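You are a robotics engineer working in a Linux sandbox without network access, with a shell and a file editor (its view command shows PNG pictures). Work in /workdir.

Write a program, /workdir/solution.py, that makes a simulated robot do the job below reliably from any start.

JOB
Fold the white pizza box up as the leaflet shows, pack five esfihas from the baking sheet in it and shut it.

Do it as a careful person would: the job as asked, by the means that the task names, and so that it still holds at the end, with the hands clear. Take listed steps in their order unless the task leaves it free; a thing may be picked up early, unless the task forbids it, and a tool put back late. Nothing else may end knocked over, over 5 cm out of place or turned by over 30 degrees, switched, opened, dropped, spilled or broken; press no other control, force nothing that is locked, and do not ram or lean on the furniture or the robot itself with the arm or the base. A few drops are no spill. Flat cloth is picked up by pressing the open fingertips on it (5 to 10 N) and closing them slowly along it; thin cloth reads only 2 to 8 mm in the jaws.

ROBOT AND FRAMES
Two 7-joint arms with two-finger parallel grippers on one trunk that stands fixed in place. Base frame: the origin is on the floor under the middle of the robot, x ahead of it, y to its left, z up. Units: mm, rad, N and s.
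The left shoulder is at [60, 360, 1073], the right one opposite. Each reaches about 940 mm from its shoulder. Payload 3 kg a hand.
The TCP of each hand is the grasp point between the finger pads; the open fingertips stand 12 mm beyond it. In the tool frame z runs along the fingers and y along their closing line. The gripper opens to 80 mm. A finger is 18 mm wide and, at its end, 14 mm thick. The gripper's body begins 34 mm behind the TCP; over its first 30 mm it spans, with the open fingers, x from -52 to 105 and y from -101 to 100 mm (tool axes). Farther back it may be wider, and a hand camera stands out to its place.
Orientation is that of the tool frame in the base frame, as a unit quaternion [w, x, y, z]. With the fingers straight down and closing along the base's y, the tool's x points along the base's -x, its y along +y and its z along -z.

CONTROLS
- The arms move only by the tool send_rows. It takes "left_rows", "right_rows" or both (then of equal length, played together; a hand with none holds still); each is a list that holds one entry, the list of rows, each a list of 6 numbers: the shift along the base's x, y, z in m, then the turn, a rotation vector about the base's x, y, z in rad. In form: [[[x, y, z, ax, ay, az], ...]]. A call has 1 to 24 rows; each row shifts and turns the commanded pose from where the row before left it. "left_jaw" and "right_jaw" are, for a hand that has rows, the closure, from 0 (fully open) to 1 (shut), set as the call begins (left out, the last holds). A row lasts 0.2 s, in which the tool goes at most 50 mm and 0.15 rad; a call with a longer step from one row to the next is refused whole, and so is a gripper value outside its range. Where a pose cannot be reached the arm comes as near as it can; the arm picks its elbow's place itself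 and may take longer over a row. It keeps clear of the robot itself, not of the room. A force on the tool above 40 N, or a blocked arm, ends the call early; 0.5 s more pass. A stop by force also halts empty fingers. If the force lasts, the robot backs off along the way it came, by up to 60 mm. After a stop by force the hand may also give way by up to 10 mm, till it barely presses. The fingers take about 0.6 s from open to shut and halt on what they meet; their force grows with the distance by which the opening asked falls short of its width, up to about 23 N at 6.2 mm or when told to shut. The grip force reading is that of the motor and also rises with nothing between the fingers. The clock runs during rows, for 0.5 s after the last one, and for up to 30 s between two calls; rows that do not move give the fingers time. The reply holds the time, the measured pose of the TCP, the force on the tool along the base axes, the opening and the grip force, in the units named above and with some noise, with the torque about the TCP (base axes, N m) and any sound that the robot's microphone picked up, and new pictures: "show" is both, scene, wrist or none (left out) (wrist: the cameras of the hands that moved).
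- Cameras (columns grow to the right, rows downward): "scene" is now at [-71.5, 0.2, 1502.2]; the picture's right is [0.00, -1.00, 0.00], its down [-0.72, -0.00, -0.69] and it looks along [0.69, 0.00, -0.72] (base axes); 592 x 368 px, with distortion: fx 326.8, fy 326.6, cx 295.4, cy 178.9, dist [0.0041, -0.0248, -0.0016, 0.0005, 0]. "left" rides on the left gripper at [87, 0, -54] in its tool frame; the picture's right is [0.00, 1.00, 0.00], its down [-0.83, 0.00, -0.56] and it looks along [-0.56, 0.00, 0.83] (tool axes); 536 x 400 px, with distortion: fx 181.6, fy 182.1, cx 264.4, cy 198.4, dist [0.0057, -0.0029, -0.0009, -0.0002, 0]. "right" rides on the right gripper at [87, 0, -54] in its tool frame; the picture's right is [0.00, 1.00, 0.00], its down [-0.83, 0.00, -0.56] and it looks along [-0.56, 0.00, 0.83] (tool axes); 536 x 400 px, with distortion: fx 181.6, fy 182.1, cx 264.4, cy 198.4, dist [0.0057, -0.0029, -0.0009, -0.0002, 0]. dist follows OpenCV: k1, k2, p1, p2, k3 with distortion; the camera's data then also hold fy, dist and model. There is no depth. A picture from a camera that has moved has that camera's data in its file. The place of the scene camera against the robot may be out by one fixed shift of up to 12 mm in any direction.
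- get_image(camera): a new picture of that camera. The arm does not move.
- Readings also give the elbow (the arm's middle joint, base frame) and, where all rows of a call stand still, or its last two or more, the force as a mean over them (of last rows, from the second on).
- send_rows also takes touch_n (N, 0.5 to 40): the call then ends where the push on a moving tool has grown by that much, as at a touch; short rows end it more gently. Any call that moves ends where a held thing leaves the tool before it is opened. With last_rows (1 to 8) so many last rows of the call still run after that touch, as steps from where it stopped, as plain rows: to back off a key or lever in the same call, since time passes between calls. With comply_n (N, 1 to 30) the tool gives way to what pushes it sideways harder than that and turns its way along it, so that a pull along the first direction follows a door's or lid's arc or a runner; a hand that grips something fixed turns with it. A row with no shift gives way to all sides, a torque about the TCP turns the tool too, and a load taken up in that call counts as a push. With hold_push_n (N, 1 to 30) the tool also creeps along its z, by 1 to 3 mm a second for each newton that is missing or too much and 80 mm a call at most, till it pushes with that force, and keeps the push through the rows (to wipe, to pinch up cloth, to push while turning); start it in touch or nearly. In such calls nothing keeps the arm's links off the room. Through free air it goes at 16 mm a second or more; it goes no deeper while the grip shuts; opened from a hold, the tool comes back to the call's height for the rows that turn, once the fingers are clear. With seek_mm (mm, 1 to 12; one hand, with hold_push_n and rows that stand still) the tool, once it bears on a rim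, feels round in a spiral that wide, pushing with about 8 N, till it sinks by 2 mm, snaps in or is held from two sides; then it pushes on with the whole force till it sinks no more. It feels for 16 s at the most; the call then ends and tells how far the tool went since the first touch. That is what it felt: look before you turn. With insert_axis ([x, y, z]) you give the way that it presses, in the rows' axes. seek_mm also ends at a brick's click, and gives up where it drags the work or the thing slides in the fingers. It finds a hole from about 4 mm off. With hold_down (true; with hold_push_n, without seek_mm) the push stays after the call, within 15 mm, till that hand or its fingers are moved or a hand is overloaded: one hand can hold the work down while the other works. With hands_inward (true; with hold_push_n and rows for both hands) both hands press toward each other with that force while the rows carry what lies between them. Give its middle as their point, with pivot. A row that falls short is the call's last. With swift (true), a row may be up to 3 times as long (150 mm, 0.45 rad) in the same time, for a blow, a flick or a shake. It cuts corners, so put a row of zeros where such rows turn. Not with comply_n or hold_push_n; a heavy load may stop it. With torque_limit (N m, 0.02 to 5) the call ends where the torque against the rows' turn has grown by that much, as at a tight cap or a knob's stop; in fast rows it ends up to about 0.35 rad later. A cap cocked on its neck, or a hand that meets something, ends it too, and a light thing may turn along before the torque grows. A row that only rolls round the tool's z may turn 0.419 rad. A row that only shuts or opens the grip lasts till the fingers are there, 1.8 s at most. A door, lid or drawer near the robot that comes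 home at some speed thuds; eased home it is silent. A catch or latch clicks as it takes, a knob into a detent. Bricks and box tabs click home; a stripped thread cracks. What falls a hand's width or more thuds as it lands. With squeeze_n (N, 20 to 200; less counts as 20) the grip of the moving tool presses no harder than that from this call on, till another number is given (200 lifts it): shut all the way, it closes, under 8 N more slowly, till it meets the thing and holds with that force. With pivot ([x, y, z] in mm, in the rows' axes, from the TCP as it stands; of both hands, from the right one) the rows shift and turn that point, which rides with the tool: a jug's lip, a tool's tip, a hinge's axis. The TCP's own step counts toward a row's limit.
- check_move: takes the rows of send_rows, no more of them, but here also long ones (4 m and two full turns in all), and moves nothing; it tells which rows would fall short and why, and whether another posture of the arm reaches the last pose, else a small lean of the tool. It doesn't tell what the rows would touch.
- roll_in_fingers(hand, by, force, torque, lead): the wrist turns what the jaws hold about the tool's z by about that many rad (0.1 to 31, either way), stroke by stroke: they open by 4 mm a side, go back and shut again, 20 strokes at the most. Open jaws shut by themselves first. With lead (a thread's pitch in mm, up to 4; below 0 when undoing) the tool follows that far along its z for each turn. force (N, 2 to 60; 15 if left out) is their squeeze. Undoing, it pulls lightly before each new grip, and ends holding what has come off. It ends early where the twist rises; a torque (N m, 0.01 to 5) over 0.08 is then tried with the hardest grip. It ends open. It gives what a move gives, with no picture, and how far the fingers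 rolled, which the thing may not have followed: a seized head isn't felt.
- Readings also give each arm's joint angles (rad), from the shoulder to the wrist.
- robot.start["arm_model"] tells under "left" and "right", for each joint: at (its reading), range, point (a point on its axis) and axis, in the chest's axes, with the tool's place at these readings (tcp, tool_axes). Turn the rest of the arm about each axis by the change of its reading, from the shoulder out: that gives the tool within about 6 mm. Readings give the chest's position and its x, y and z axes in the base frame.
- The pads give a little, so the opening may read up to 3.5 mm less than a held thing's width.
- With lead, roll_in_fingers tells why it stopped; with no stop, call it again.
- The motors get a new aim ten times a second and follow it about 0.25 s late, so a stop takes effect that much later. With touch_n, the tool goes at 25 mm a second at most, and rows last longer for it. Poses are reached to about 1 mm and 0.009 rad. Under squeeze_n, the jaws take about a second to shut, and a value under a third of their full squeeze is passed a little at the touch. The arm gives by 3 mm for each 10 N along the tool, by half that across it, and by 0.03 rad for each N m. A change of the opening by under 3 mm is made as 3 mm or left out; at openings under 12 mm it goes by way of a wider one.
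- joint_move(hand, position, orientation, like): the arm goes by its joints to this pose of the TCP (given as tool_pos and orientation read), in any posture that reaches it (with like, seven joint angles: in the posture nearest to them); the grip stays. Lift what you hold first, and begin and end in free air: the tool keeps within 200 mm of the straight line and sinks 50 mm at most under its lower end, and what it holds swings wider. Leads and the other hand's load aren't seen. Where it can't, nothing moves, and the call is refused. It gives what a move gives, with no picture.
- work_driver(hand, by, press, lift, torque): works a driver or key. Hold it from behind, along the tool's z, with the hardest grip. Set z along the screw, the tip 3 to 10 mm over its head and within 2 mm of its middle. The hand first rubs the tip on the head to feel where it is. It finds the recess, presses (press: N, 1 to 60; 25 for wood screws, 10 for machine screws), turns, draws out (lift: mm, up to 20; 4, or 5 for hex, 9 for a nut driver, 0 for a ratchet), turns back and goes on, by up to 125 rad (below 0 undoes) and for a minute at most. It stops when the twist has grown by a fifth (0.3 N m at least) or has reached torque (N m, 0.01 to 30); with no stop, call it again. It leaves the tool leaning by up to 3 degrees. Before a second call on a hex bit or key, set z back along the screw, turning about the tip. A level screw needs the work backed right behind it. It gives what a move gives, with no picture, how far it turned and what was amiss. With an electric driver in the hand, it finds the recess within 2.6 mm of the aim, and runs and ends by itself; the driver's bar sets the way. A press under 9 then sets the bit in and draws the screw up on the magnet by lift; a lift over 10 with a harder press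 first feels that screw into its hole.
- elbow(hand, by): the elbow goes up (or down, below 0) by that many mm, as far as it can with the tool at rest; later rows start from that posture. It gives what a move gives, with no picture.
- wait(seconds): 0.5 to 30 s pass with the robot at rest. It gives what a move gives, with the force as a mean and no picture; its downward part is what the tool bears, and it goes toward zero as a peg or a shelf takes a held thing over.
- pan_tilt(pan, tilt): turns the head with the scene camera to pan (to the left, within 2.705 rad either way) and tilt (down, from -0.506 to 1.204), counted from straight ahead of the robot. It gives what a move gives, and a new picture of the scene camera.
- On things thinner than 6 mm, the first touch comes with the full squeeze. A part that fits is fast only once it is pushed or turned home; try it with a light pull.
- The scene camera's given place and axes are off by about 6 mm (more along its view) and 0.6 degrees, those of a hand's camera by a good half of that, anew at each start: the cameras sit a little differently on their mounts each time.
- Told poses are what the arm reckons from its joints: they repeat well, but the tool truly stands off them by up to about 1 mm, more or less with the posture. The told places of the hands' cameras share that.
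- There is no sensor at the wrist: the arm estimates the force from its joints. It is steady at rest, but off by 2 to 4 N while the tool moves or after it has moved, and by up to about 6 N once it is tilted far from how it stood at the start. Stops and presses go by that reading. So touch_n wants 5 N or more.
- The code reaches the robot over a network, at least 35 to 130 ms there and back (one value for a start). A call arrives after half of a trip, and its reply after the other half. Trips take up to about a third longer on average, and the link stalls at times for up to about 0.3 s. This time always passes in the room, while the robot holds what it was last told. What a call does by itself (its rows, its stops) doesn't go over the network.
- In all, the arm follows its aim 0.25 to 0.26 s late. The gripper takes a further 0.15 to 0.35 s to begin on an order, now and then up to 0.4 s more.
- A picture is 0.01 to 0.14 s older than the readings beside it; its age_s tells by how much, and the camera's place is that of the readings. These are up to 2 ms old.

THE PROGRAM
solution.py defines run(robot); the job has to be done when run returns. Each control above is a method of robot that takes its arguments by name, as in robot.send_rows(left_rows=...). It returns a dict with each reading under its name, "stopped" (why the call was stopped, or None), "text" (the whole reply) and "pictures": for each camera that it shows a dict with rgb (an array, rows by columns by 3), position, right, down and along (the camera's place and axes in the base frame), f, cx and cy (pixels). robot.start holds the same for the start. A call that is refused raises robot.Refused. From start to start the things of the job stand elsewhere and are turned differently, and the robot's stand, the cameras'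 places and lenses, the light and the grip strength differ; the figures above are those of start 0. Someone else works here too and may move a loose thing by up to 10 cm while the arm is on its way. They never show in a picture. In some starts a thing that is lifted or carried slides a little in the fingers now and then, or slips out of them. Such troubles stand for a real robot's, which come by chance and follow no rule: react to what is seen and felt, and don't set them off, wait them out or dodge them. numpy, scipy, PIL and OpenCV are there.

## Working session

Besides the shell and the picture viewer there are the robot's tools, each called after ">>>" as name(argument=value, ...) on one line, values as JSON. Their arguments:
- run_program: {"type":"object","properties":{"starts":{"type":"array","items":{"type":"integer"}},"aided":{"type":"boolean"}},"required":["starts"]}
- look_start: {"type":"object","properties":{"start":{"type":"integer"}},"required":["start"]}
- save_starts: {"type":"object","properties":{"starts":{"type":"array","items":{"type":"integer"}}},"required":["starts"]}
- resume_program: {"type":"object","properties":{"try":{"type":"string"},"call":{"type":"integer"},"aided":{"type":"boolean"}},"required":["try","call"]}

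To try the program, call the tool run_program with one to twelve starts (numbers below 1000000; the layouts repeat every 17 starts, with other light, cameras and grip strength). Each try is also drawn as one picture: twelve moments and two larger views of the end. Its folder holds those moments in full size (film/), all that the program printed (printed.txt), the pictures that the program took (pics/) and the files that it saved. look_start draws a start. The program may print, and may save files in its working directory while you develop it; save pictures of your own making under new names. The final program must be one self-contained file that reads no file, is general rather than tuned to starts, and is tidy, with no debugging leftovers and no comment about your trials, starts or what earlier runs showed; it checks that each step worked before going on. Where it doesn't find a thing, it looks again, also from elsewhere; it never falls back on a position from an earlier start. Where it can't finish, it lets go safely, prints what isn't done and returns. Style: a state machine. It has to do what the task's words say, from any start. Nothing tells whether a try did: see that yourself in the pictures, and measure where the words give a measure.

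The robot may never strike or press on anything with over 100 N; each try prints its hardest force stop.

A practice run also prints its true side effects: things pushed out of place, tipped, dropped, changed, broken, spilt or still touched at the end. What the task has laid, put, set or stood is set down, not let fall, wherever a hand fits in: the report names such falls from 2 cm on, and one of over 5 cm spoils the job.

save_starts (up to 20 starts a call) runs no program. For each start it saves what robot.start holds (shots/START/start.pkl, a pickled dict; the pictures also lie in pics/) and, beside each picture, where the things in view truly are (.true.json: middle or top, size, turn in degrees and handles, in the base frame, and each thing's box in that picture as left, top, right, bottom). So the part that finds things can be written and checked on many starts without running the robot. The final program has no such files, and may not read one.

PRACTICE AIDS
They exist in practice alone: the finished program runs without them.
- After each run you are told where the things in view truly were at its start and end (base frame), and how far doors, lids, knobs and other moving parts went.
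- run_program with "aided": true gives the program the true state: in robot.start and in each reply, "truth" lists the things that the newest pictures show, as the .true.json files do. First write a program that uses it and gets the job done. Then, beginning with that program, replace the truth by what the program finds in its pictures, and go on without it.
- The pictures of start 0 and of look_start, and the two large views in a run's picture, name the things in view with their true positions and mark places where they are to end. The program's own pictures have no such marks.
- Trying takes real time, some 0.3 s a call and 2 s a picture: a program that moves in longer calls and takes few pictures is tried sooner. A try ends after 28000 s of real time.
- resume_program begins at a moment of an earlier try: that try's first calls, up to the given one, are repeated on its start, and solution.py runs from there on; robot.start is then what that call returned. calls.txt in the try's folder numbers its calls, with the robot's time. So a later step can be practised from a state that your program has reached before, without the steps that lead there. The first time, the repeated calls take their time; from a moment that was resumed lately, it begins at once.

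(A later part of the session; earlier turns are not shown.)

>>> run_program(starts=[1005,1006,1007,1008,1009,1010,1011,1012,1013])

```text
start 1005: the program ran to its end; ended at 808 s after 362 calls; force stops 0; side effects: none; picture: runs/081_start1005/film.png
truly, at the start (base frame, mm): white pizza box middle [666.0, 277.0, 741.0], turned -21.0 degrees; esfiha middle [669.0, -135.0, 753.0], turned -162.0 degrees; white pizza box inside top [666.0, 278.0, 743.0], turned -21.0 degrees; esfiha middle [601.0, -187.0, 753.0], turned -22.0 degrees; esfiha middle [751.0, -178.0, 753.0], turned 128.0 degrees; esfiha middle [621.0, -278.0, 753.0], turned 48.0 degrees; esfiha middle [686.0, -228.0, 753.0], turned -92.0 degrees; white pizza box left side middle [556.0, 318.0, 741.0], turned to 0.0 degrees (shut 90.0, open 0.0); white pizza box front wall middle [623.0, 162.0, 741.0], turned to -0.0 degrees (shut 90.0, open 0.0); white pizza box wall top middle [614.0, 140.0, 741.0], turned to 0.0 degrees (shut 90.0, open 0.0); white pizza box left front ear middle [513.0, 202.0, 741.0], turned to 0.0 degrees (shut 90.0, open 0.0); white pizza box inner wall middle [606.0, 118.0, 741.0], turned to 0.0 degrees (shut 90.0, open 0.0); white pizza box right side middle [776.0, 235.0, 741.0], turned to 0.0 degrees (shut 90.0, open 0.0); white pizza box back wall middle [709.0, 391.0, 741.0], turned to 0.0 degrees (shut 90.0, open 0.0); white pizza box left back ear middle [599.0, 432.0, 741.0], turned to 0.0 degrees (shut 90.0, open 0.0); white pizza box right front ear middle [732.0, 120.0, 741.0], turned to 0.0 degrees (shut 90.0, open 0.0)
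truly, at the end (base frame, mm): white pizza box middle [564.0, 145.0, 741.0], turned 0.0 degrees; white pizza box inside top [564.0, 147.0, 743.0], turned 0.0 degrees; white pizza box wall top middle [564.0, 46.0, 783.0], turned to 80.6 degrees (shut 90.0, open 0.0); white pizza box left front ear middle [493.0, 47.0, 762.0], turned to 89.5 degrees (shut 90.0, open 0.0); white pizza box front wall middle [564.0, 43.0, 762.0], turned to 89.4 degrees (shut 90.0, open 0.0); white pizza box inner wall middle [564.0, 50.0, 764.0], turned to 98.3 degrees (shut 90.0, open 0.0); white pizza box lid flap middle [564.0, 54.0, 760.0], turned to 88.8 degrees (shut 90.0, open 0.0); white pizza box back wall middle [565.0, 246.0, 762.0], turned to 90.3 degrees (shut 90.0, open 0.0); white pizza box lid middle [564.0, 150.0, 779.0], turned to 91.6 degrees (shut 90.0, open 0.0); white pizza box left side middle [468.0, 145.0, 762.0], turned to 89.2 degrees (shut 90.0, open 0.0); white pizza box left lid wing middle [473.0, 148.0, 763.0], turned to 91.0 degrees (shut 90.0, open 0.0); white pizza box right side middle [661.0, 145.0, 762.0], turned to 89.1 degrees (shut 90.0, open 0.0); baking sheet middle [661.0, -194.0, 745.0], turned 128.0 degrees; checked towel middle [924.0, 299.0, 759.0], its own corners [[879.0, 392.0, 742.0], [946.0, 406.0, 741.0], [1000.0, 364.0, 742.0], [863.0, 210.0, 766.0]], 21% lying open; leaflet middle [969.0, -32.0, 873.0], turned -98.0 degrees
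truly, parts that move: white pizza box left side turns from 90 (shut) to 0 (open) degrees: 0 at the start, 0 to 142.4 on the way, 89.2 at the end; white pizza box front wall turns from 90 (shut) to 0 (open) degrees: -0 at the start, -0.1 to 91.6 on the way, 89.4 at the end; white pizza box wall top turns from 90 (shut) to 0 (open) degrees: 0 at the start, 0 to 98.2 on the way, 80.6 at the end; white pizza box left front ear turns from 90 (shut) to 0 (open) degrees: 0 at the start, -11.9 to 167.7 on the way, 89.5 at the end; white pizza box inner wall turns from 90 (shut) to 0 (open) degrees: 0 at the start, 0 to 117 on the way, 98.3 at the end; white pizza box right side turns from 90 (shut) to 0 (open) degrees: 0 at the start, 0 to 106.6 on the way, 89.1 at the end; white pizza box back wall turns from 90 (shut) to 0 (open) degrees: 0 at the start, -2.9 to 90.6 on the way, 90.3 at the end; white pizza box left back ear turns from 90 (shut) to 0 (open) degrees: 0 at the start, -12.2 to 170.5 on the way, 89.7 at the end

start 1006: the program ran to its end; ended at 787 s after 360 calls; force stops 0; side effects: none; picture: runs/081_start1006/film.png
truly, at the start (base frame, mm): white pizza box middle [639.0, 300.0, 742.0], turned -15.0 degrees; esfiha middle [696.0, -39.0, 753.0], turned 107.0 degrees; white pizza box inside top [640.0, 301.0, 744.0], turned -15.0 degrees; esfiha middle [552.0, 5.0, 753.0], turned -43.0 degrees; esfiha middle [539.0, -87.0, 753.0], turned 27.0 degrees; esfiha middle [634.0, 30.0, 753.0], turned 177.0 degrees; esfiha middle [617.0, -63.0, 753.0], turned -113.0 degrees; white pizza box left side middle [526.0, 331.0, 742.0], turned to 0.0 degrees (shut 90.0, open 0.0); white pizza box back wall middle [672.0, 418.0, 742.0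], turned to -0.0 degrees (shut 90.0, open 0.0); white pizza box left back ear middle [559.0, 448.0, 742.0], turned to -0.0 degrees (shut 90.0, open 0.0); white pizza box front wall middle [607.0, 182.0, 742.0], turned to -0.0 degrees (shut 90.0, open 0.0); white pizza box left front ear middle [493.0, 211.0, 742.0], turned to 0.0 degrees (shut 90.0, open 0.0); white pizza box wall top middle [600.0, 159.0, 742.0], turned to -0.0 degrees (shut 90.0, open 0.0); white pizza box right side middle [752.0, 269.0, 742.0], turned to -0.0 degrees (shut 90.0, open 0.0); baking sheet middle [605.0, -23.0, 745.0], turned 107.0 degrees; white pizza box inner wall middle [594.0, 136.0, 742.0], turned to -0.0 degrees (shut 90.0, open 0.0)
truly, at the end (base frame, mm): white pizza box middle [521.0, 189.0, 741.0], turned -1.0 degrees; white pizza box inside top [521.0, 190.0, 743.0], turned -1.0 degrees; white pizza box wall top middle [519.0, 90.0, 783.0], turned to 79.9 degrees (shut 90.0, open 0.0); white pizza box left front ear middle [448.0, 92.0, 762.0], turned to 89.5 degrees (shut 90.0, open 0.0); white pizza box front wall middle [519.0, 87.0, 762.0], turned to 89.4 degrees (shut 90.0, open 0.0); white pizza box inner wall middle [519.0, 94.0, 764.0], turned to 99.0 degrees (shut 90.0, open 0.0); white pizza box lid flap middle [520.0, 97.0, 760.0], turned to 88.8 degrees (shut 90.0, open 0.0); white pizza box back wall middle [523.0, 290.0, 762.0], turned to 90.4 degrees (shut 90.0, open 0.0); baking sheet middle [605.0, -23.0, 745.0], turned 107.0 degrees; white pizza box lid middle [521.0, 193.0, 779.0], turned to 91.6 degrees (shut 90.0, open 0.0); white pizza box left side middle [424.0, 190.0, 762.0], turned to 89.2 degrees (shut 90.0, open 0.0); white pizza box left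 lid wing middle [430.0, 193.0, 763.0], turned to 92.0 degrees (shut 90.0, open 0.0); white pizza box right side middle [618.0, 187.0, 762.0], turned to 89.1 degrees (shut 90.0, open 0.0); checked towel middle [874.0, 400.0, 759.0], its own corners [[826.0, 491.0, 743.0], [895.0, 507.0, 742.0], [950.0, 464.0, 742.0], [814.0, 311.0, 766.0]], 21% lying open; leaflet middle [902.0, 15.0, 873.0], turned -93.0 degrees
truly, parts that move: white pizza box left side turns from 90 (shut) to 0 (open) degrees: 0 at the start, 0 to 139.4 on the way, 89.2 at the end; white pizza box back wall turns from 90 (shut) to 0 (open) degrees: -0 at the start, -2.8 to 90.6 on the way, 90.4 at the end; white pizza box left back ear turns from 90 (shut) to 0 (open) degrees: -0 at the start, -6.4 to 168.3 on the way, 89.8 at the end; white pizza box front wall turns from 90 (shut) to 0 (open) degrees: -0 at the start, -0 to 91.6 on the way, 89.4 at the end; white pizza box left front ear turns from 90 (shut) to 0 (open) degrees: 0 at the start, -6.2 to 167.5 on the way, 89.5 at the end; white pizza box wall top turns from 90 (shut) to 0 (open) degrees: -0 at the start, -0 to 98.3 on the way, 79.9 at the end; white pizza box right side turns from 90 (shut) to 0 (open) degrees: -0 at the start, -0 to 103.7 on the way, 89.1 at the end; white pizza box inner wall turns from 90 (shut) to 0 (open) degrees: -0 at the start, -0 to 115.7 on the way, 99 at the end

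start 1007: the program ran to its end; ended at 832 s after 374 calls; force stops 0; side effects: none; picture: runs/081_start1007/film.png
truly, at the start (base frame, mm): white pizza box middle [574.0, 327.0, 742.0], turned -32.0 degrees; esfiha middle [511.0, -76.0, 753.0], turned -82.0 degrees; white pizza box inside top [575.0, 328.0, 743.0], turned -32.0 degrees; esfiha middle [592.0, -65.0, 753.0], turned 58.0 degrees; esfiha middle [561.0, -154.0, 753.0], turned -12.0 degrees; esfiha middle [646.0, -143.0, 753.0], turned 128.0 degrees; esfiha middle [674.0, -55.0, 753.0], turned -162.0 degrees; white pizza box front wall middle [508.0, 224.0, 742.0], turned to -0.0 degrees (shut 90.0, open 0.0); white pizza box wall top middle [496.0, 203.0, 742.0], turned to -0.0 degrees (shut 90.0, open 0.0); white pizza box inner wall middle [483.0, 184.0, 742.0], turned to -0.0 degrees (shut 90.0, open 0.0); white pizza box left front ear middle [409.0, 285.0, 742.0], turned to -0.0 degrees (shut 90.0, open 0.0); white pizza box right front ear middle [606.0, 160.0, 742.0], turned to -0.0 degrees (shut 90.0, open 0.0); baking sheet middle [598.0, -107.0, 745.0], turned -82.0 degrees; white pizza box left side middle [475.0, 390.0, 742.0], turned to 0.0 degrees (shut 90.0, open 0.0); white pizza box right side middle [673.0, 264.0, 742.0], turned to -0.0 degrees (shut 90.0, open 0.0); white pizza box back wall middle [639.0, 430.0, 742.0], turned to -0.0 degrees (shut 90.0, open 0.0)
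truly, at the end (base frame, mm): white pizza box middle [506.0, 145.0, 741.0], turned 0.0 degrees; white pizza box inside top [506.0, 147.0, 743.0], turned 0.0 degrees; white pizza box wall top middle [507.0, 47.0, 783.0], turned to 81.1 degrees (shut 90.0, open 0.0); white pizza box left front ear middle [436.0, 46.0, 762.0], turned to 89.5 degrees (shut 90.0, open 0.0); white pizza box front wall middle [507.0, 43.0, 762.0], turned to 89.3 degrees (shut 90.0, open 0.0); white pizza box inner wall middle [507.0, 51.0, 763.0], turned to 97.7 degrees (shut 90.0, open 0.0); white pizza box lid flap middle [507.0, 54.0, 761.0], turned to 89.3 degrees (shut 90.0, open 0.0); white pizza box back wall middle [505.0, 247.0, 762.0], turned to 90.4 degrees (shut 90.0, open 0.0); white pizza box lid middle [506.0, 150.0, 780.0], turned to 91.1 degrees (shut 90.0, open 0.0); baking sheet middle [598.0, -107.0, 745.0], turned -82.0 degrees; white pizza box left lid wing middle [414.0, 147.0, 764.0], turned to 91.6 degrees (shut 90.0, open 0.0); white pizza box left side middle [409.0, 144.0, 762.0], turned to 89.1 degrees (shut 90.0, open 0.0); white pizza box right side middle [603.0, 146.0, 762.0], turned to 89.1 degrees (shut 90.0, open 0.0); checked towel middle [874.0, 400.0, 759.0], its own corners [[828.0, 491.0, 742.0], [896.0, 506.0, 741.0], [950.0, 464.0, 742.0], [816.0, 311.0, 766.0]], 21% lying open; leaflet middle [896.0, 69.0, 873.0], turned -100.0 degrees
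truly, parts that move: white pizza box front wall turns from 90 (shut) to 0 (open) degrees: -0 at the start, -0.1 to 91.6 on the way, 89.3 at the end; white pizza box wall top turns from 90 (shut) to 0 (open) degrees: -0 at the start, -0.3 to 98.2 on the way, 81.1 at the end; white pizza box inner wall turns from 90 (shut) to 0 (open) degrees: -0 at the start, -0 to 115.8 on the way, 97.7 at the end; white pizza box left front ear turns from 90 (shut) to 0 (open) degrees: -0 at the start, -8.6 to 166.2 on the way, 89.5 at the end; white pizza box right front ear turns from 90 (shut) to 0 (open) degrees: -0 at the start, -0 to 166.3 on the way, 89.5 at the end; white pizza box left side turns from 90 (shut) to 0 (open) degrees: 0 at the start, 0 to 141 on the way, 89.1 at the end; white pizza box right side turns from 90 (shut) to 0 (open) degrees: -0 at the start, -0 to 108.2 on the way, 89.1 at the end; white pizza box back wall turns from 90 (shut) to 0 (open) degrees: -0 at the start, -2.9 to 90.6 on the way, 90.4 at the end
pack: stopped in row 6 (right hand): the held thing left the tool; the commanded pose is now the measured one

start 1008: the program ran to its end; ended at 760 s after 353 calls; force stops 0; side effects: none; picture: runs/081_start1008/film.png
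truly, at the start (base frame, mm): white pizza box middle [672.0, 242.0, 741.0], turned -11.0 degrees; esfiha middle [669.0, -146.0, 753.0], turned -81.0 degrees; white pizza box inside top [672.0, 244.0, 743.0], turned -11.0 degrees; esfiha middle [578.0, -123.0, 753.0], turned -11.0 degrees; esfiha middle [615.0, -208.0, 753.0], turned 59.0 degrees; esfiha middle [723.0, -84.0, 753.0], turned 139.0 degrees; esfiha middle [634.0, -58.0, 753.0], turned -151.0 degrees; white pizza box left side middle [557.0, 264.0, 741.0], turned to 0.0 degrees (shut 90.0, open 0.0); white pizza box left front ear middle [534.0, 142.0, 741.0], turned to 0.0 degrees (shut 90.0, open 0.0); white pizza box left back ear middle [580.0, 383.0, 741.0], turned to 0.0 degrees (shut 90.0, open 0.0); baking sheet middle [638.0, -118.0, 745.0], turned 139.0 degrees; white pizza box front wall middle [649.0, 122.0, 741.0], turned to -0.0 degrees (shut 90.0, open 0.0); white pizza box back wall middle [695.0, 362.0, 741.0], turned to -0.0 degrees (shut 90.0, open 0.0); white pizza box wall top middle [645.0, 98.0, 741.0], turned to 0.0 degrees (shut 90.0, open 0.0); white pizza box inner wall middle [641.0, 75.0, 741.0], turned to 0.0 degrees (shut 90.0, open 0.0); white pizza box left lid wing middle [611.0, 500.0, 741.0], turned to 0.0 degrees (shut 90.0, open 0.0)
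truly, at the end (base frame, mm): white pizza box middle [568.0, 159.0, 741.0], turned -1.0 degrees; white pizza box inside top [568.0, 161.0, 743.0], turned -1.0 degrees; white pizza box wall top middle [567.0, 60.0, 783.0], turned to 81.6 degrees (shut 90.0, open 0.0); white pizza box left front ear middle [496.0, 61.0, 762.0], turned to 89.5 degrees (shut 90.0, open 0.0); white pizza box front wall middle [567.0, 57.0, 762.0], turned to 89.3 degrees (shut 90.0, open 0.0); white pizza box inner wall middle [567.0, 64.0, 763.0], turned to 97.3 degrees (shut 90.0, open 0.0); white pizza box lid flap middle [567.0, 68.0, 760.0], turned to 88.8 degrees (shut 90.0, open 0.0); white pizza box back wall middle [569.0, 260.0, 762.0], turned to 90.4 degrees (shut 90.0, open 0.0); white pizza box lid middle [568.0, 164.0, 779.0], turned to 91.6 degrees (shut 90.0, open 0.0); baking sheet middle [638.0, -118.0, 745.0], turned 139.0 degrees; white pizza box left side middle [471.0, 160.0, 762.0], turned to 89.2 degrees (shut 90.0, open 0.0); white pizza box left lid wing middle [477.0, 162.0, 763.0], turned to 91.8 degrees (shut 90.0, open 0.0); white pizza box right lid wing middle [660.0, 160.0, 763.0], turned to 90.6 degrees (shut 90.0, open 0.0); white pizza box right side middle [665.0, 158.0, 762.0], turned to 89.1 degrees (shut 90.0, open 0.0); checked towel middle [924.0, 350.0, 760.0], its own corners [[879.0, 442.0, 742.0], [947.0, 456.0, 741.0], [1000.0, 414.0, 742.0], [867.0, 261.0, 766.0]], 21% lying open; leaflet middle [926.0, -45.0, 873.0], turned -97.0 degrees
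truly, parts that move: white pizza box left side turns from 90 (shut) to 0 (open) degrees: 0 at the start, 0 to 139.8 on the way, 89.2 at the end; white pizza box left front ear turns from 90 (shut) to 0 (open) degrees: 0 at the start, -6.3 to 167.6 on the way, 89.5 at the end; white pizza box left back ear turns from 90 (shut) to 0 (open) degrees: 0 at the start, -6.4 to 167.5 on the way, 89.7 at the end; white pizza box front wall turns from 90 (shut) to 0 (open) degrees: -0 at the start, -0 to 91.6 on the way, 89.3 at the end; white pizza box back wall turns from 90 (shut) to 0 (open) degrees: -0 at the start, -2.9 to 90.6 on the way, 90.4 at the end; white pizza box wall top turns from 90 (shut) to 0 (open) degrees: 0 at the start, 0 to 98.2 on the way, 81.6 at the end; white pizza box inner wall turns from 90 (shut) to 0 (open) degrees: 0 at the start, 0 to 105.6 on the way, 97.3 at the end; white pizza box left lid wing turns from 90 (shut) to 0 (open) degrees: 0 at the start, 0 to 172 on the way, 91.8 at the end

start 1009: the program ran to its end; ended at 749 s after 354 calls; force stops 0; side effects: none; picture: runs/081_start1009/film.png
truly, at the start (base frame, mm): white pizza box middle [612.0, 224.0, 741.0], turned -18.0 degrees; esfiha middle [609.0, -199.0, 753.0], turned 63.0 degrees; white pizza box inside top [613.0, 225.0, 743.0], turned -18.0 degrees; esfiha middle [529.0, -217.0, 753.0], turned -77.0 degrees; esfiha middle [669.0, -272.0, 753.0], turned 133.0 degrees; esfiha middle [689.0, -181.0, 753.0], turned -157.0 degrees; esfiha middle [585.0, -291.0, 753.0], turned -7.0 degrees; white pizza box right side middle [724.0, 188.0, 741.0], turned to 0.0 degrees (shut 90.0, open 0.0); white pizza box right front ear middle [686.0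, 70.0, 741.0], turned to 0.0 degrees (shut 90.0, open 0.0); white pizza box front wall middle [575.0, 107.0, 741.0], turned to -0.0 degrees (shut 90.0, open 0.0); white pizza box right back ear middle [761.0, 304.0, 741.0], turned to 0.0 degrees (shut 90.0, open 0.0); white pizza box wall top middle [567.0, 85.0, 741.0], turned to 0.0 degrees (shut 90.0, open 0.0); white pizza box back wall middle [650.0, 340.0, 741.0], turned to 0.0 degrees (shut 90.0, open 0.0); white pizza box inner wall middle [560.0, 62.0, 741.0], turned to 0.0 degrees (shut 90.0, open 0.0); white pizza box left side middle [501.0, 260.0, 741.0], turned to 0.0 degrees (shut 90.0, open 0.0); baking sheet middle [618.0, -240.0, 745.0], turned -77.0 degrees
truly, at the end (base frame, mm): white pizza box middle [562.0, 146.0, 741.0], turned 1.0 degrees; white pizza box inside top [562.0, 147.0, 743.0], turned 1.0 degrees; white pizza box wall top middle [564.0, 47.0, 783.0], turned to 79.8 degrees (shut 90.0, open 0.0); white pizza box front wall middle [564.0, 44.0, 762.0], turned to 89.4 degrees (shut 90.0, open 0.0); white pizza box left front ear middle [492.0, 46.0, 762.0], turned to 89.5 degrees (shut 90.0, open 0.0); white pizza box inner wall middle [564.0, 51.0, 764.0], turned to 99.0 degrees (shut 90.0, open 0.0); white pizza box lid flap middle [563.0, 54.0, 763.0], turned to 89.8 degrees (shut 90.0, open 0.0); white pizza box back wall middle [561.0, 247.0, 762.0], turned to 90.4 degrees (shut 90.0, open 0.0); white pizza box lid middle [562.0, 150.0, 781.0], turned to 90.6 degrees (shut 90.0, open 0.0); white pizza box left lid wing middle [471.0, 147.0, 765.0], turned to 90.3 degrees (shut 90.0, open 0.0); white pizza box left side middle [466.0, 144.0, 762.0], turned to 89.0 degrees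 (shut 90.0, open 0.0); white pizza box right side middle [659.0, 147.0, 762.0], turned to 89.0 degrees (shut 90.0, open 0.0); baking sheet middle [618.0, -240.0, 745.0], turned -77.0 degrees; checked towel middle [924.0, 250.0, 760.0], its own corners [[879.0, 342.0, 742.0], [947.0, 356.0, 741.0], [1000.0, 314.0, 742.0], [866.0, 161.0, 766.0]], 21% lying open
truly, parts that move: white pizza box right side turns from 90 (shut) to 0 (open) degrees: 0 at the start, 0 to 109.1 on the way, 89 at the end; white pizza box right front ear turns from 90 (shut) to 0 (open) degrees: 0 at the start, 0 to 167.4 on the way, 89.5 at the end; white pizza box front wall turns from 90 (shut) to 0 (open) degrees: -0 at the start, -0 to 91.6 on the way, 89.4 at the end; white pizza box right back ear turns from 90 (shut) to 0 (open) degrees: 0 at the start, 0 to 166.2 on the way, 89.8 at the end; white pizza box wall top turns from 90 (shut) to 0 (open) degrees: 0 at the start, 0 to 98.3 on the way, 79.8 at the end; white pizza box back wall turns from 90 (shut) to 0 (open) degrees: 0 at the start, -2.8 to 90.6 on the way, 90.4 at the end; white pizza box inner wall turns from 90 (shut) to 0 (open) degrees: 0 at the start, 0 to 117.7 on the way, 99 at the end; white pizza box left side turns from 90 (shut) to 0 (open) degrees: 0 at the start, 0 to 142.7 on the way, 89 at the end

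start 1010: the program ran to its end; ended at 744 s after 350 calls; force stops 0; side effects: none; picture: runs/081_start1010/film.png
truly, at the start (base frame, mm): white pizza box middle [628.0, 279.0, 741.0], turned 29.0 degrees; esfiha middle [751.0, -60.0, 753.0], turned -156.0 degrees; white pizza box inside top [627.0, 280.0, 743.0], turned 29.0 degrees; esfiha middle [742.0, -145.0, 753.0], turned 64.0 degrees; esfiha middle [663.0, -93.0, 753.0], turned 134.0 degrees; esfiha middle [654.0, -175.0, 753.0], turned -6.0 degrees; esfiha middle [672.0, -12.0, 753.0], turned -86.0 degrees; white pizza box back wall middle [569.0, 386.0, 741.0], turned to -0.0 degrees (shut 90.0, open 0.0); white pizza box left back ear middle [467.0, 329.0, 741.0], turned to 0.0 degrees (shut 90.0, open 0.0); white pizza box left side middle [525.0, 223.0, 741.0], turned to 0.0 degrees (shut 90.0, open 0.0); white pizza box right back ear middle [672.0, 442.0, 741.0], turned to 0.0 degrees (shut 90.0, open 0.0); white pizza box lid middle [513.0, 489.0, 741.0], turned to -0.0 degrees (shut 90.0, open 0.0); white pizza box right side middle [730.0, 335.0, 741.0], turned to 0.0 degrees (shut 90.0, open 0.0); white pizza box left lid wing middle [417.0, 440.0, 741.0], turned to 0.0 degrees (shut 90.0, open 0.0); baking sheet middle [705.0, -98.0, 745.0], turned -6.0 degrees; white pizza box front wall middle [686.0, 172.0, 741.0], turned to -0.0 degrees (shut 90.0, open 0.0)
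truly, at the end (base frame, mm): white pizza box middle [566.0, 162.0, 741.0], turned 0.0 degrees; white pizza box inside top [566.0, 163.0, 743.0], turned 0.0 degrees; white pizza box wall top middle [565.0, 63.0, 783.0], turned to 79.2 degrees (shut 90.0, open 0.0); white pizza box left front ear middle [494.0, 64.0, 762.0], turned to 89.5 degrees (shut 90.0, open 0.0); white pizza box front wall middle [565.0, 60.0, 762.0], turned to 89.4 degrees (shut 90.0, open 0.0); white pizza box inner wall middle [565.0, 67.0, 764.0], turned to 99.6 degrees (shut 90.0, open 0.0); white pizza box back wall middle [566.0, 263.0, 762.0], turned to 90.0 degrees (shut 90.0, open 0.0); white pizza box lid middle [566.0, 167.0, 779.0], turned to 92.0 degrees (shut 90.0, open 0.0); white pizza box left side middle [469.0, 162.0, 762.0], turned to 89.2 degrees (shut 90.0, open 0.0); white pizza box left lid wing middle [474.0, 165.0, 763.0], turned to 91.7 degrees (shut 90.0, open 0.0); white pizza box right side middle [663.0, 161.0, 762.0], turned to 89.2 degrees (shut 90.0, open 0.0); baking sheet middle [705.0, -98.0, 745.0], turned -6.0 degrees; checked towel middle [924.0, 350.0, 760.0], its own corners [[879.0, 442.0, 742.0], [947.0, 456.0, 741.0], [1000.0, 414.0, 742.0], [863.0, 262.0, 766.0]], 21% lying open
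truly, parts that move: white pizza box back wall turns from 90 (shut) to 0 (open) degrees: -0 at the start, -3 to 90.6 on the way, 90 at the end; white pizza box left back ear turns from 90 (shut) to 0 (open) degrees: 0 at the start, -9.2 to 170.3 on the way, 89.8 at the end; white pizza box left side turns from 90 (shut) to 0 (open) degrees: 0 at the start, 0 to 140.9 on the way, 89.2 at the end; white pizza box right back ear turns from 90 (shut) to 0 (open) degrees: 0 at the start, 0 to 165.1 on the way, 89.5 at the end; white pizza box lid turns from 90 (shut) to 0 (open) degrees: -0 at the start, -2 to 92 on the way, 92 at the end; white pizza box right side turns from 90 (shut) to 0 (open) degrees: 0 at the start, 0 to 106 on the way, 89.2 at the end; white pizza box left lid wing turns from 90 (shut) to 0 (open) degrees: 0 at the start, 0 to 172 on the way, 91.7 at the end; white pizza box front wall turns from 90 (shut) to 0 (open) degrees: -0 at the start, -0 to 91.6 on the way, 89.4 at the end

start 1011: the program ran to its end; ended at 816 s after 368 calls; force stops 0; side effects: none; picture: runs/081_start1011/film.png
truly, at the start (base frame, mm): white pizza box middle [708.0, 203.0, 742.0], turned -5.0 degrees; esfiha middle [583.0, -205.0, 753.0], turned 54.0 degrees; white pizza box inside top [708.0, 204.0, 744.0], turned -5.0 degrees; esfiha middle [609.0, -56.0, 753.0], turned -156.0 degrees; esfiha middle [642.0, -131.0, 753.0], turned -16.0 degrees; esfiha middle [676.0, -206.0, 753.0], turned 124.0 degrees; esfiha middle [548.0, -126.0, 753.0], turned -86.0 degrees; white pizza box left side middle [591.0, 213.0, 742.0], turned to 0.0 degrees (shut 90.0, open 0.0); white pizza box left front ear middle [580.0, 90.0, 742.0],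 turned to 0.0 degrees (shut 90.0, open 0.0); baking sheet middle [604.0, -148.0, 745.0], turned -156.0 degrees; white pizza box left back ear middle [603.0, 334.0, 742.0], turned to -0.0 degrees (shut 90.0, open 0.0); white pizza box front wall middle [697.0, 81.0, 742.0], turned to -0.0 degrees (shut 90.0, open 0.0); white pizza box wall top middle [694.0, 57.0, 742.0], turned to -0.0 degrees (shut 90.0, open 0.0); white pizza box inner wall middle [692.0, 34.0, 742.0], turned to -0.0 degrees (shut 90.0, open 0.0); white pizza box back wall middle [719.0, 324.0, 742.0], turned to -0.0 degrees (shut 90.0, open 0.0); white pizza box left lid wing middle [623.0, 453.0, 742.0], turned to 0.0 degrees (shut 90.0, open 0.0)
truly, at the end (base frame, mm): white pizza box middle [564.0, 148.0, 741.0], turned 1.0 degrees; white pizza box inside top [564.0, 149.0, 743.0], turned 1.0 degrees; white pizza box wall top middle [565.0, 49.0, 783.0], turned to 78.6 degrees (shut 90.0, open 0.0); white pizza box left front ear middle [494.0, 48.0, 762.0], turned to 89.5 degrees (shut 90.0, open 0.0); white pizza box front wall middle [565.0, 46.0, 762.0], turned to 89.4 degrees (shut 90.0, open 0.0); white pizza box inner wall middle [565.0, 53.0, 764.0], turned to 100.2 degrees (shut 90.0, open 0.0); white pizza box lid flap middle [565.0, 56.0, 762.0], turned to 89.4 degrees (shut 90.0, open 0.0); white pizza box back wall middle [563.0, 249.0, 762.0], turned to 90.4 degrees (shut 90.0, open 0.0); baking sheet middle [604.0, -148.0, 745.0], turned -156.0 degrees; white pizza box lid middle [564.0, 152.0, 780.0], turned to 91.0 degrees (shut 90.0, open 0.0); white pizza box left lid wing middle [473.0, 149.0, 764.0], turned to 91.8 degrees (shut 90.0, open 0.0); white pizza box left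 side middle [467.0, 147.0, 762.0], turned to 89.1 degrees (shut 90.0, open 0.0); white pizza box right side middle [661.0, 149.0, 762.0], turned to 89.0 degrees (shut 90.0, open 0.0); checked towel middle [923.0, 349.0, 759.0], its own corners [[871.0, 441.0, 748.0], [944.0, 458.0, 741.0], [1001.0, 415.0, 742.0], [865.0, 260.0, 766.0]], 22% lying open; leaflet middle [978.0, -23.0, 873.0], turned -87.0 degrees
truly, parts that move: white pizza box left side turns from 90 (shut) to 0 (open) degrees: 0 at the start, 0 to 138.4 on the way, 89.1 at the end; white pizza box left front ear turns from 90 (shut) to 0 (open) degrees: 0 at the start, -4 to 165.9 on the way, 89.5 at the end; white pizza box left back ear turns from 90 (shut) to 0 (open) degrees: -0 at the start, -4.1 to 169.7 on the way, 89.8 at the end; white pizza box front wall turns from 90 (shut) to 0 (open) degrees: -0 at the start, -0 to 91.6 on the way, 89.4 at the end; white pizza box wall top turns from 90 (shut) to 0 (open) degrees: -0 at the start, -0 to 98.1 on the way, 78.6 at the end; white pizza box inner wall turns from 90 (shut) to 0 (open) degrees: -0 at the start, -0 to 117.4 on the way, 100.2 at the end; white pizza box back wall turns from 90 (shut) to 0 (open) degrees: -0 at the start, -3 to 90.6 on the way, 90.4 at the end; white pizza box left lid wing turns from 90 (shut) to 0 (open) degrees: 0 at the start, 0 to 172 on the way, 91.8 at the end
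pack: stopped in row 8 (right hand): the held thing left the tool; the commanded pose is now the measured one

start 1012: the program ran to its end; ended at 872 s after 395 calls; force stops 1, the hardest at 40 N; side effects: none; picture: runs/081_start1012/film.png
truly, at the start (base frame, mm): white pizza box middle [606.0, 286.0, 741.0], turned -12.0 degrees; esfiha middle [567.0, -173.0, 753.0], turned -34.0 degrees; white pizza box inside top [606.0, 288.0, 743.0], turned -12.0 degrees; esfiha middle [550.0, -82.0, 753.0], turned -104.0 degrees; esfiha middle [709.0, -123.0, 753.0], turned 176.0 degrees; esfiha middle [650.0, -195.0, 753.0], turned 106.0 degrees; esfiha middle [630.0, -103.0, 753.0], turned 36.0 degrees; white pizza box left side middle [491.0, 310.0, 741.0], turned to 0.0 degrees (shut 90.0, open 0.0); white pizza box front wall middle [581.0, 166.0, 741.0], turned to -0.0 degrees (shut 90.0, open 0.0); white pizza box back wall middle [631.0, 406.0, 741.0], turned to -0.0 degrees (shut 90.0, open 0.0); white pizza box left front ear middle [466.0, 189.0, 741.0], turned to 0.0 degrees (shut 90.0, open 0.0); white pizza box left back ear middle [516.0, 429.0, 741.0], turned to 0.0 degrees (shut 90.0, open 0.0); white pizza box wall top middle [576.0, 143.0, 741.0], turned to 0.0 degrees (shut 90.0, open 0.0); white pizza box right side middle [720.0, 262.0, 741.0], turned to 0.0 degrees (shut 90.0, open 0.0); white pizza box inner wall middle [571.0, 120.0, 741.0], turned to 0.0 degrees (shut 90.0, open 0.0); white pizza box right front ear middle [695.0, 141.0, 741.0], turned to 0.0 degrees (shut 90.0, open 0.0)
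truly, at the end (base frame, mm): white pizza box middle [518.0, 146.0, 741.0], turned 0.0 degrees; white pizza box inside top [518.0, 147.0, 743.0], turned 0.0 degrees; white pizza box wall top middle [518.0, 47.0, 783.0], turned to 79.4 degrees (shut 90.0, open 0.0); white pizza box left front ear middle [447.0, 47.0, 762.0], turned to 89.5 degrees (shut 90.0, open 0.0); white pizza box front wall middle [518.0, 44.0, 762.0], turned to 89.4 degrees (shut 90.0, open 0.0); white pizza box inner wall middle [518.0, 51.0, 764.0], turned to 99.5 degrees (shut 90.0, open 0.0); white pizza box lid flap middle [518.0, 54.0, 760.0], turned to 88.8 degrees (shut 90.0, open 0.0); white pizza box back wall middle [518.0, 247.0, 762.0], turned to 90.4 degrees (shut 90.0, open 0.0); white pizza box lid middle [518.0, 150.0, 779.0], turned to 91.6 degrees (shut 90.0, open 0.0); white pizza box left side middle [421.0, 146.0, 762.0], turned to 89.2 degrees (shut 90.0, open 0.0); white pizza box left lid wing middle [427.0, 148.0, 763.0], turned to 91.9 degrees (shut 90.0, open 0.0); baking sheet middle [619.0, -143.0, 745.0], turned -104.0 degrees; white pizza box right side middle [615.0, 146.0, 762.0], turned to 89.1 degrees (shut 90.0, open 0.0); checked towel middle [874.0, 350.0, 760.0], its own corners [[829.0, 442.0, 742.0], [897.0, 456.0, 741.0], [950.0, 414.0, 742.0], [813.0, 263.0, 766.0]], 21% lying open; leaflet middle [925.0, 9.0, 873.0], turned -101.0 degrees
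truly, parts that move: white pizza box left side turns from 90 (shut) to 0 (open) degrees: 0 at the start, 0 to 142.8 on the way, 89.2 at the end; white pizza box front wall turns from 90 (shut) to 0 (open) degrees: -0 at the start, -0.1 to 91.6 on the way, 89.4 at the end; white pizza box back wall turns from 90 (shut) to 0 (open) degrees: -0 at the start, -2.9 to 90.6 on the way, 90.4 at the end; white pizza box left front ear turns from 90 (shut) to 0 (open) degrees: 0 at the start, -13 to 167.9 on the way, 89.5 at the end; white pizza box left back ear turns from 90 (shut) to 0 (open) degrees: 0 at the start, -13.3 to 171.2 on the way, 89.7 at the end; white pizza box wall top turns from 90 (shut) to 0 (open) degrees: 0 at the start, 0 to 98.2 on the way, 79.4 at the end; white pizza box right side turns from 90 (shut) to 0 (open) degrees: 0 at the start, 0 to 115.6 on the way, 89.1 at the end; white pizza box inner wall turns from 90 (shut) to 0 (open) degrees: 0 at the start, 0 to 118.3 on the way, 99.5 at the end
iron_near_wing: stopped in row 1 (left hand): the force on the tool passed its limit at 40 N (the readings are from after the stop); the commanded pose is now the measured one
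pack: the esfiha slipped from the fingers

start 1013: the program ran to its end; ended at 754 s after 351 calls; force stops 0; side effects: none; picture: runs/081_start1013/film.png
truly, at the start (base frame, mm): white pizza box middle [656.0, 206.0, 741.0], turned -1.0 degrees; esfiha middle [623.0, -127.0, 753.0], turned -96.0 degrees; white pizza box inside top [656.0, 208.0, 743.0], turned -1.0 degrees; esfiha middle [644.0, -211.0, 753.0], turned 44.0 degrees; esfiha middle [694.0, -69.0, 753.0], turned -166.0 degrees; esfiha middle [715.0, -148.0, 753.0], turned -26.0 degrees; esfiha middle [735.0, -227.0, 753.0], turned 114.0 degrees; white pizza box left side middle [539.0, 208.0, 741.0], turned to 0.0 degrees (shut 90.0, open 0.0); white pizza box left front ear middle [538.0, 84.0, 741.0], turned to 0.0 degrees (shut 90.0, open 0.0); white pizza box left back ear middle [541.0, 329.0, 741.0], turned to 0.0 degrees (shut 90.0, open 0.0); white pizza box front wall middle [655.0, 84.0, 741.0], turned to -0.0 degrees (shut 90.0, open 0.0); white pizza box wall top middle [655.0, 60.0, 741.0], turned to 0.0 degrees (shut 90.0, open 0.0); white pizza box inner wall middle [654.0, 37.0, 741.0], turned to 0.0 degrees (shut 90.0, open 0.0); white pizza box back wall middle [658.0, 329.0, 741.0], turned to 0.0 degrees (shut 90.0, open 0.0); baking sheet middle [674.0, -158.0, 745.0], turned -166.0 degrees; white pizza box left lid wing middle [551.0, 450.0, 741.0], turned to 0.0 degrees (shut 90.0, open 0.0)
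truly, at the end (base frame, mm): white pizza box middle [568.0, 144.0, 741.0], turned 0.0 degrees; white pizza box inside top [568.0, 145.0, 743.0], turned 0.0 degrees; white pizza box wall top middle [567.0, 45.0, 783.0], turned to 80.1 degrees (shut 90.0, open 0.0); white pizza box left front ear middle [496.0, 46.0, 762.0], turned to 89.5 degrees (shut 90.0, open 0.0); white pizza box front wall middle [567.0, 42.0, 762.0], turned to 89.4 degrees (shut 90.0, open 0.0); white pizza box inner wall middle [567.0, 49.0, 764.0], turned to 98.8 degrees (shut 90.0, open 0.0); white pizza box lid flap middle [567.0, 52.0, 760.0], turned to 88.8 degrees (shut 90.0, open 0.0); white pizza box back wall middle [568.0, 245.0, 762.0], turned to 90.4 degrees (shut 90.0, open 0.0); white pizza box lid middle [568.0, 148.0, 779.0], turned to 91.6 degrees (shut 90.0, open 0.0); white pizza box left side middle [471.0, 144.0, 762.0], turned to 89.2 degrees (shut 90.0, open 0.0); white pizza box left lid wing middle [476.0, 147.0, 763.0], turned to 92.0 degrees (shut 90.0, open 0.0); white pizza box right side middle [664.0, 143.0, 762.0], turned to 89.1 degrees (shut 90.0, open 0.0); baking sheet middle [674.0, -158.0, 745.0], turned -166.0 degrees; checked towel middle [924.0, 250.0, 759.0], its own corners [[879.0, 342.0, 742.0], [945.0, 357.0, 741.0], [1000.0, 314.0, 742.0], [866.0, 161.0, 766.0]], 21% lying open; leaflet middle [924.0, -79.0, 873.0], turned -91.0 degrees
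truly, parts that move: white pizza box left side turns from 90 (shut) to 0 (open) degrees: 0 at the start, 0 to 140.7 on the way, 89.2 at the end; white pizza box left front ear turns from 90 (shut) to 0 (open) degrees: 0 at the start, -8.3 to 168.1 on the way, 89.5 at the end; white pizza box left back ear turns from 90 (shut) to 0 (open) degrees: 0 at the start, -8.5 to 168.5 on the way, 89.7 at the end; white pizza box front wall turns from 90 (shut) to 0 (open) degrees: -0 at the start, -0 to 91.6 on the way, 89.4 at the end; white pizza box wall top turns from 90 (shut) to 0 (open) degrees: 0 at the start, 0 to 98.3 on the way, 80.1 at the end; white pizza box inner wall turns from 90 (shut) to 0 (open) degrees: 0 at the start, 0 to 114.7 on the way, 98.8 at the end; white pizza box back wall turns from 90 (shut) to 0 (open) degrees: 0 at the start, -3 to 90.6 on the way, 90.4 at the end; white pizza box left lid wing turns from 90 (shut) to 0 (open) degrees: 0 at the start, 0 to 172 on the way, 92 at the end
pack: the esfiha has moved
```

```bash
cd /workdir; ls runs/081_start1010/film runs/081_start1010/pics | tail -32 | tr '\n' ' '; tail -22 runs/081_start1010/calls.txt | tr '\n' ';'; cat mont.py
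```

```text
334_right.json 334_right.png 336_right.json 336_right.png 344_left.json 344_left.png 345_right.json 345_right.png 348_right.json 348_right.png 350_right.json 350_right.png 352_right.json 352_right.png 360_left.json 360_left.png 361_right.json 361_right.png 363_right.json 363_right.png 365_right.json 365_right.png 368_right.json 368_right.png 376_left.json 376_left.png 377_right.json 377_right.png 395_left.json 395_left.png 396_right.json 396_right.png 329 708.5 s send_rows;330 710.5 s send_rows;331 710.6 s get_image;332 710.8 s get_image;333 717.7 s send_rows;334 718.7 s send_rows;335 722.1 s send_rows;336 723.1 s send_rows;337 727.3 s send_rows;338 729.0 s send_rows;339 730.0 s send_rows;340 731.8 s send_rows;341 733.8 s send_rows;342 734.8 s send_rows;343 736.0 s send_rows;344 737.4 s send_rows;345 738.6 s send_rows;346 739.8 s send_rows;347 741.2 s send_rows;348 743.2 s send_rows;349 743.3 s get_image;350 743.5 s get_image;import sys,cv2,numpy as np
# usage: mont.py out cols scale files...
out,cols,sc=sys.argv[1],int(sys.argv[2]),float(sys.argv[3])
ims=[]
for f in sys.argv[4:]:
    im=cv2.imread(f)
    im=cv2.resize(im,None,fx=sc,fy=sc,interpolation=cv2.INTER_CUBIC if sc>1 else cv2.INTER_AREA)
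    cv2.putText(im,f.split('/')[-1][:-4],(4,14),cv2.FONT_HERSHEY_SIMPLEX,0.5,(0,255,255),1)
    ims.append(im)
H=max(i.shape[0] for i in ims);W=max(i.shape[1] for i in ims)
ims=[cv2.copyMakeBorder(i,0,H-i.shape[0],0,W-i.shape[1],cv2.BORDER_CONSTANT) for i in ims]
while len(ims)%cols: ims.append(np.zeros_like(ims[0]))
cv2.imwrite(out,np.vstack([np.hstack(ims[i:i+cols]) for i in range(0,len(ims),cols)]))
```

View /workdir/runs/081_start1010/film.png

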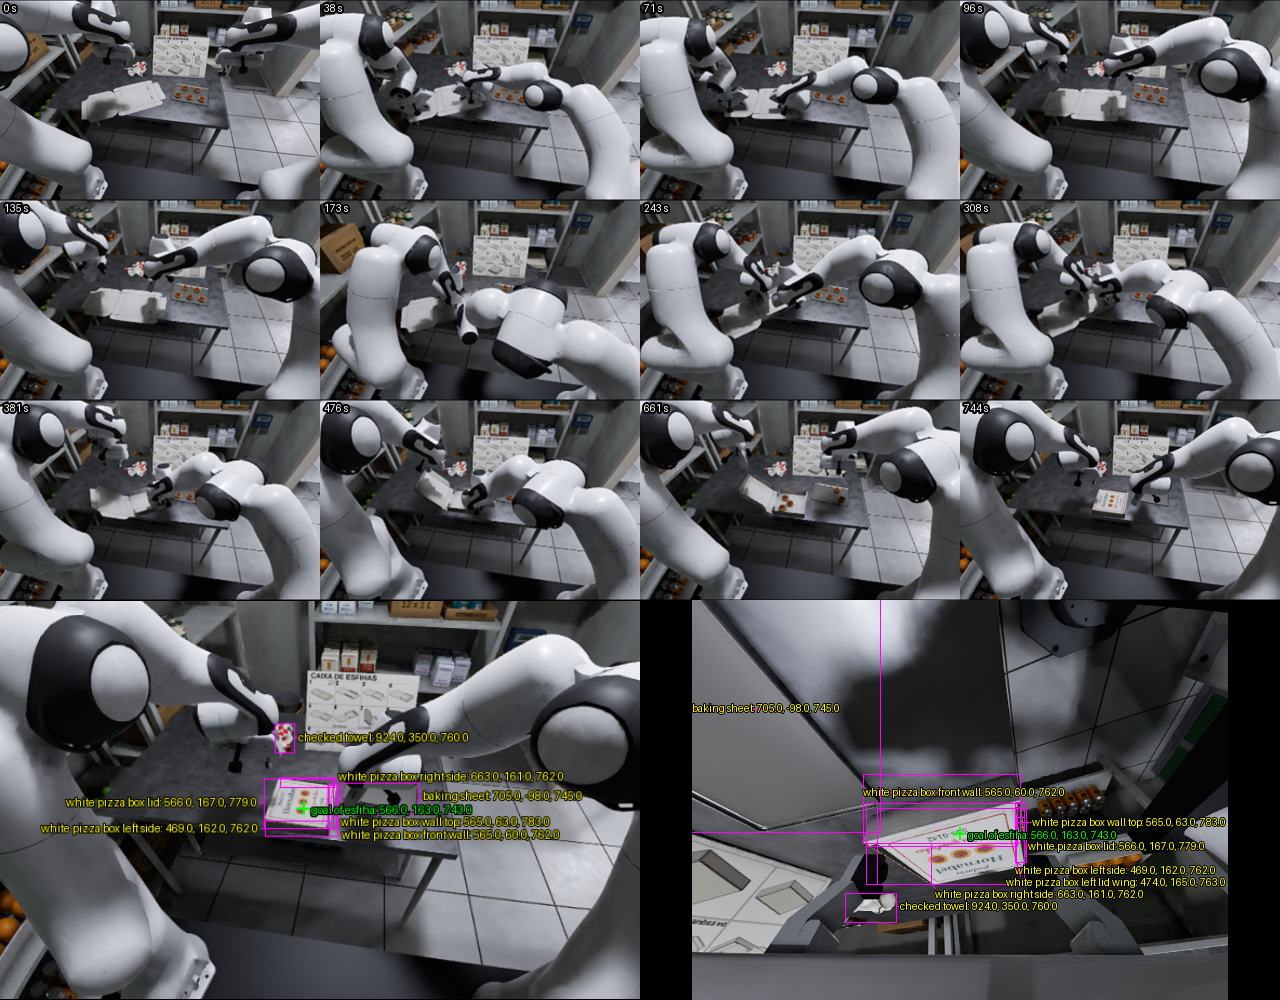

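```bash
cd /workdir && cat > endpics.py <<'E'
# python3 endpics.py out.png runs...: last look into the box, and last look at the shut box
import sys,glob,cv2,numpy as np
rows=[]
for r in sys.argv[2:]:
    R=sorted(glob.glob(r+'/pics/*_right.png'))
    a,b=cv2.imread(R[-2])[60:330,110:430],cv2.imread(R[-1])[130:330,120:420]
    b=cv2.resize(b,(405,270),interpolation=cv2.INTER_CUBIC); im=np.hstack([a,b]).copy()
    cv2.putText(im,r.split('start')[1],(4,16),cv2.FONT_HERSHEY_SIMPLEX,0.6,(0,255,255),2); rows.append(im)
while len(rows)%2: rows.append(np.zeros_like(rows[0]))
cv2.imwrite(sys.argv[1],np.vstack([np.hstack(rows[i:i+2]) for i in range(0,len(rows),2)]))
E
python3 endpics.py tmp/a.png runs/081_*
```

```text
(no output)
```

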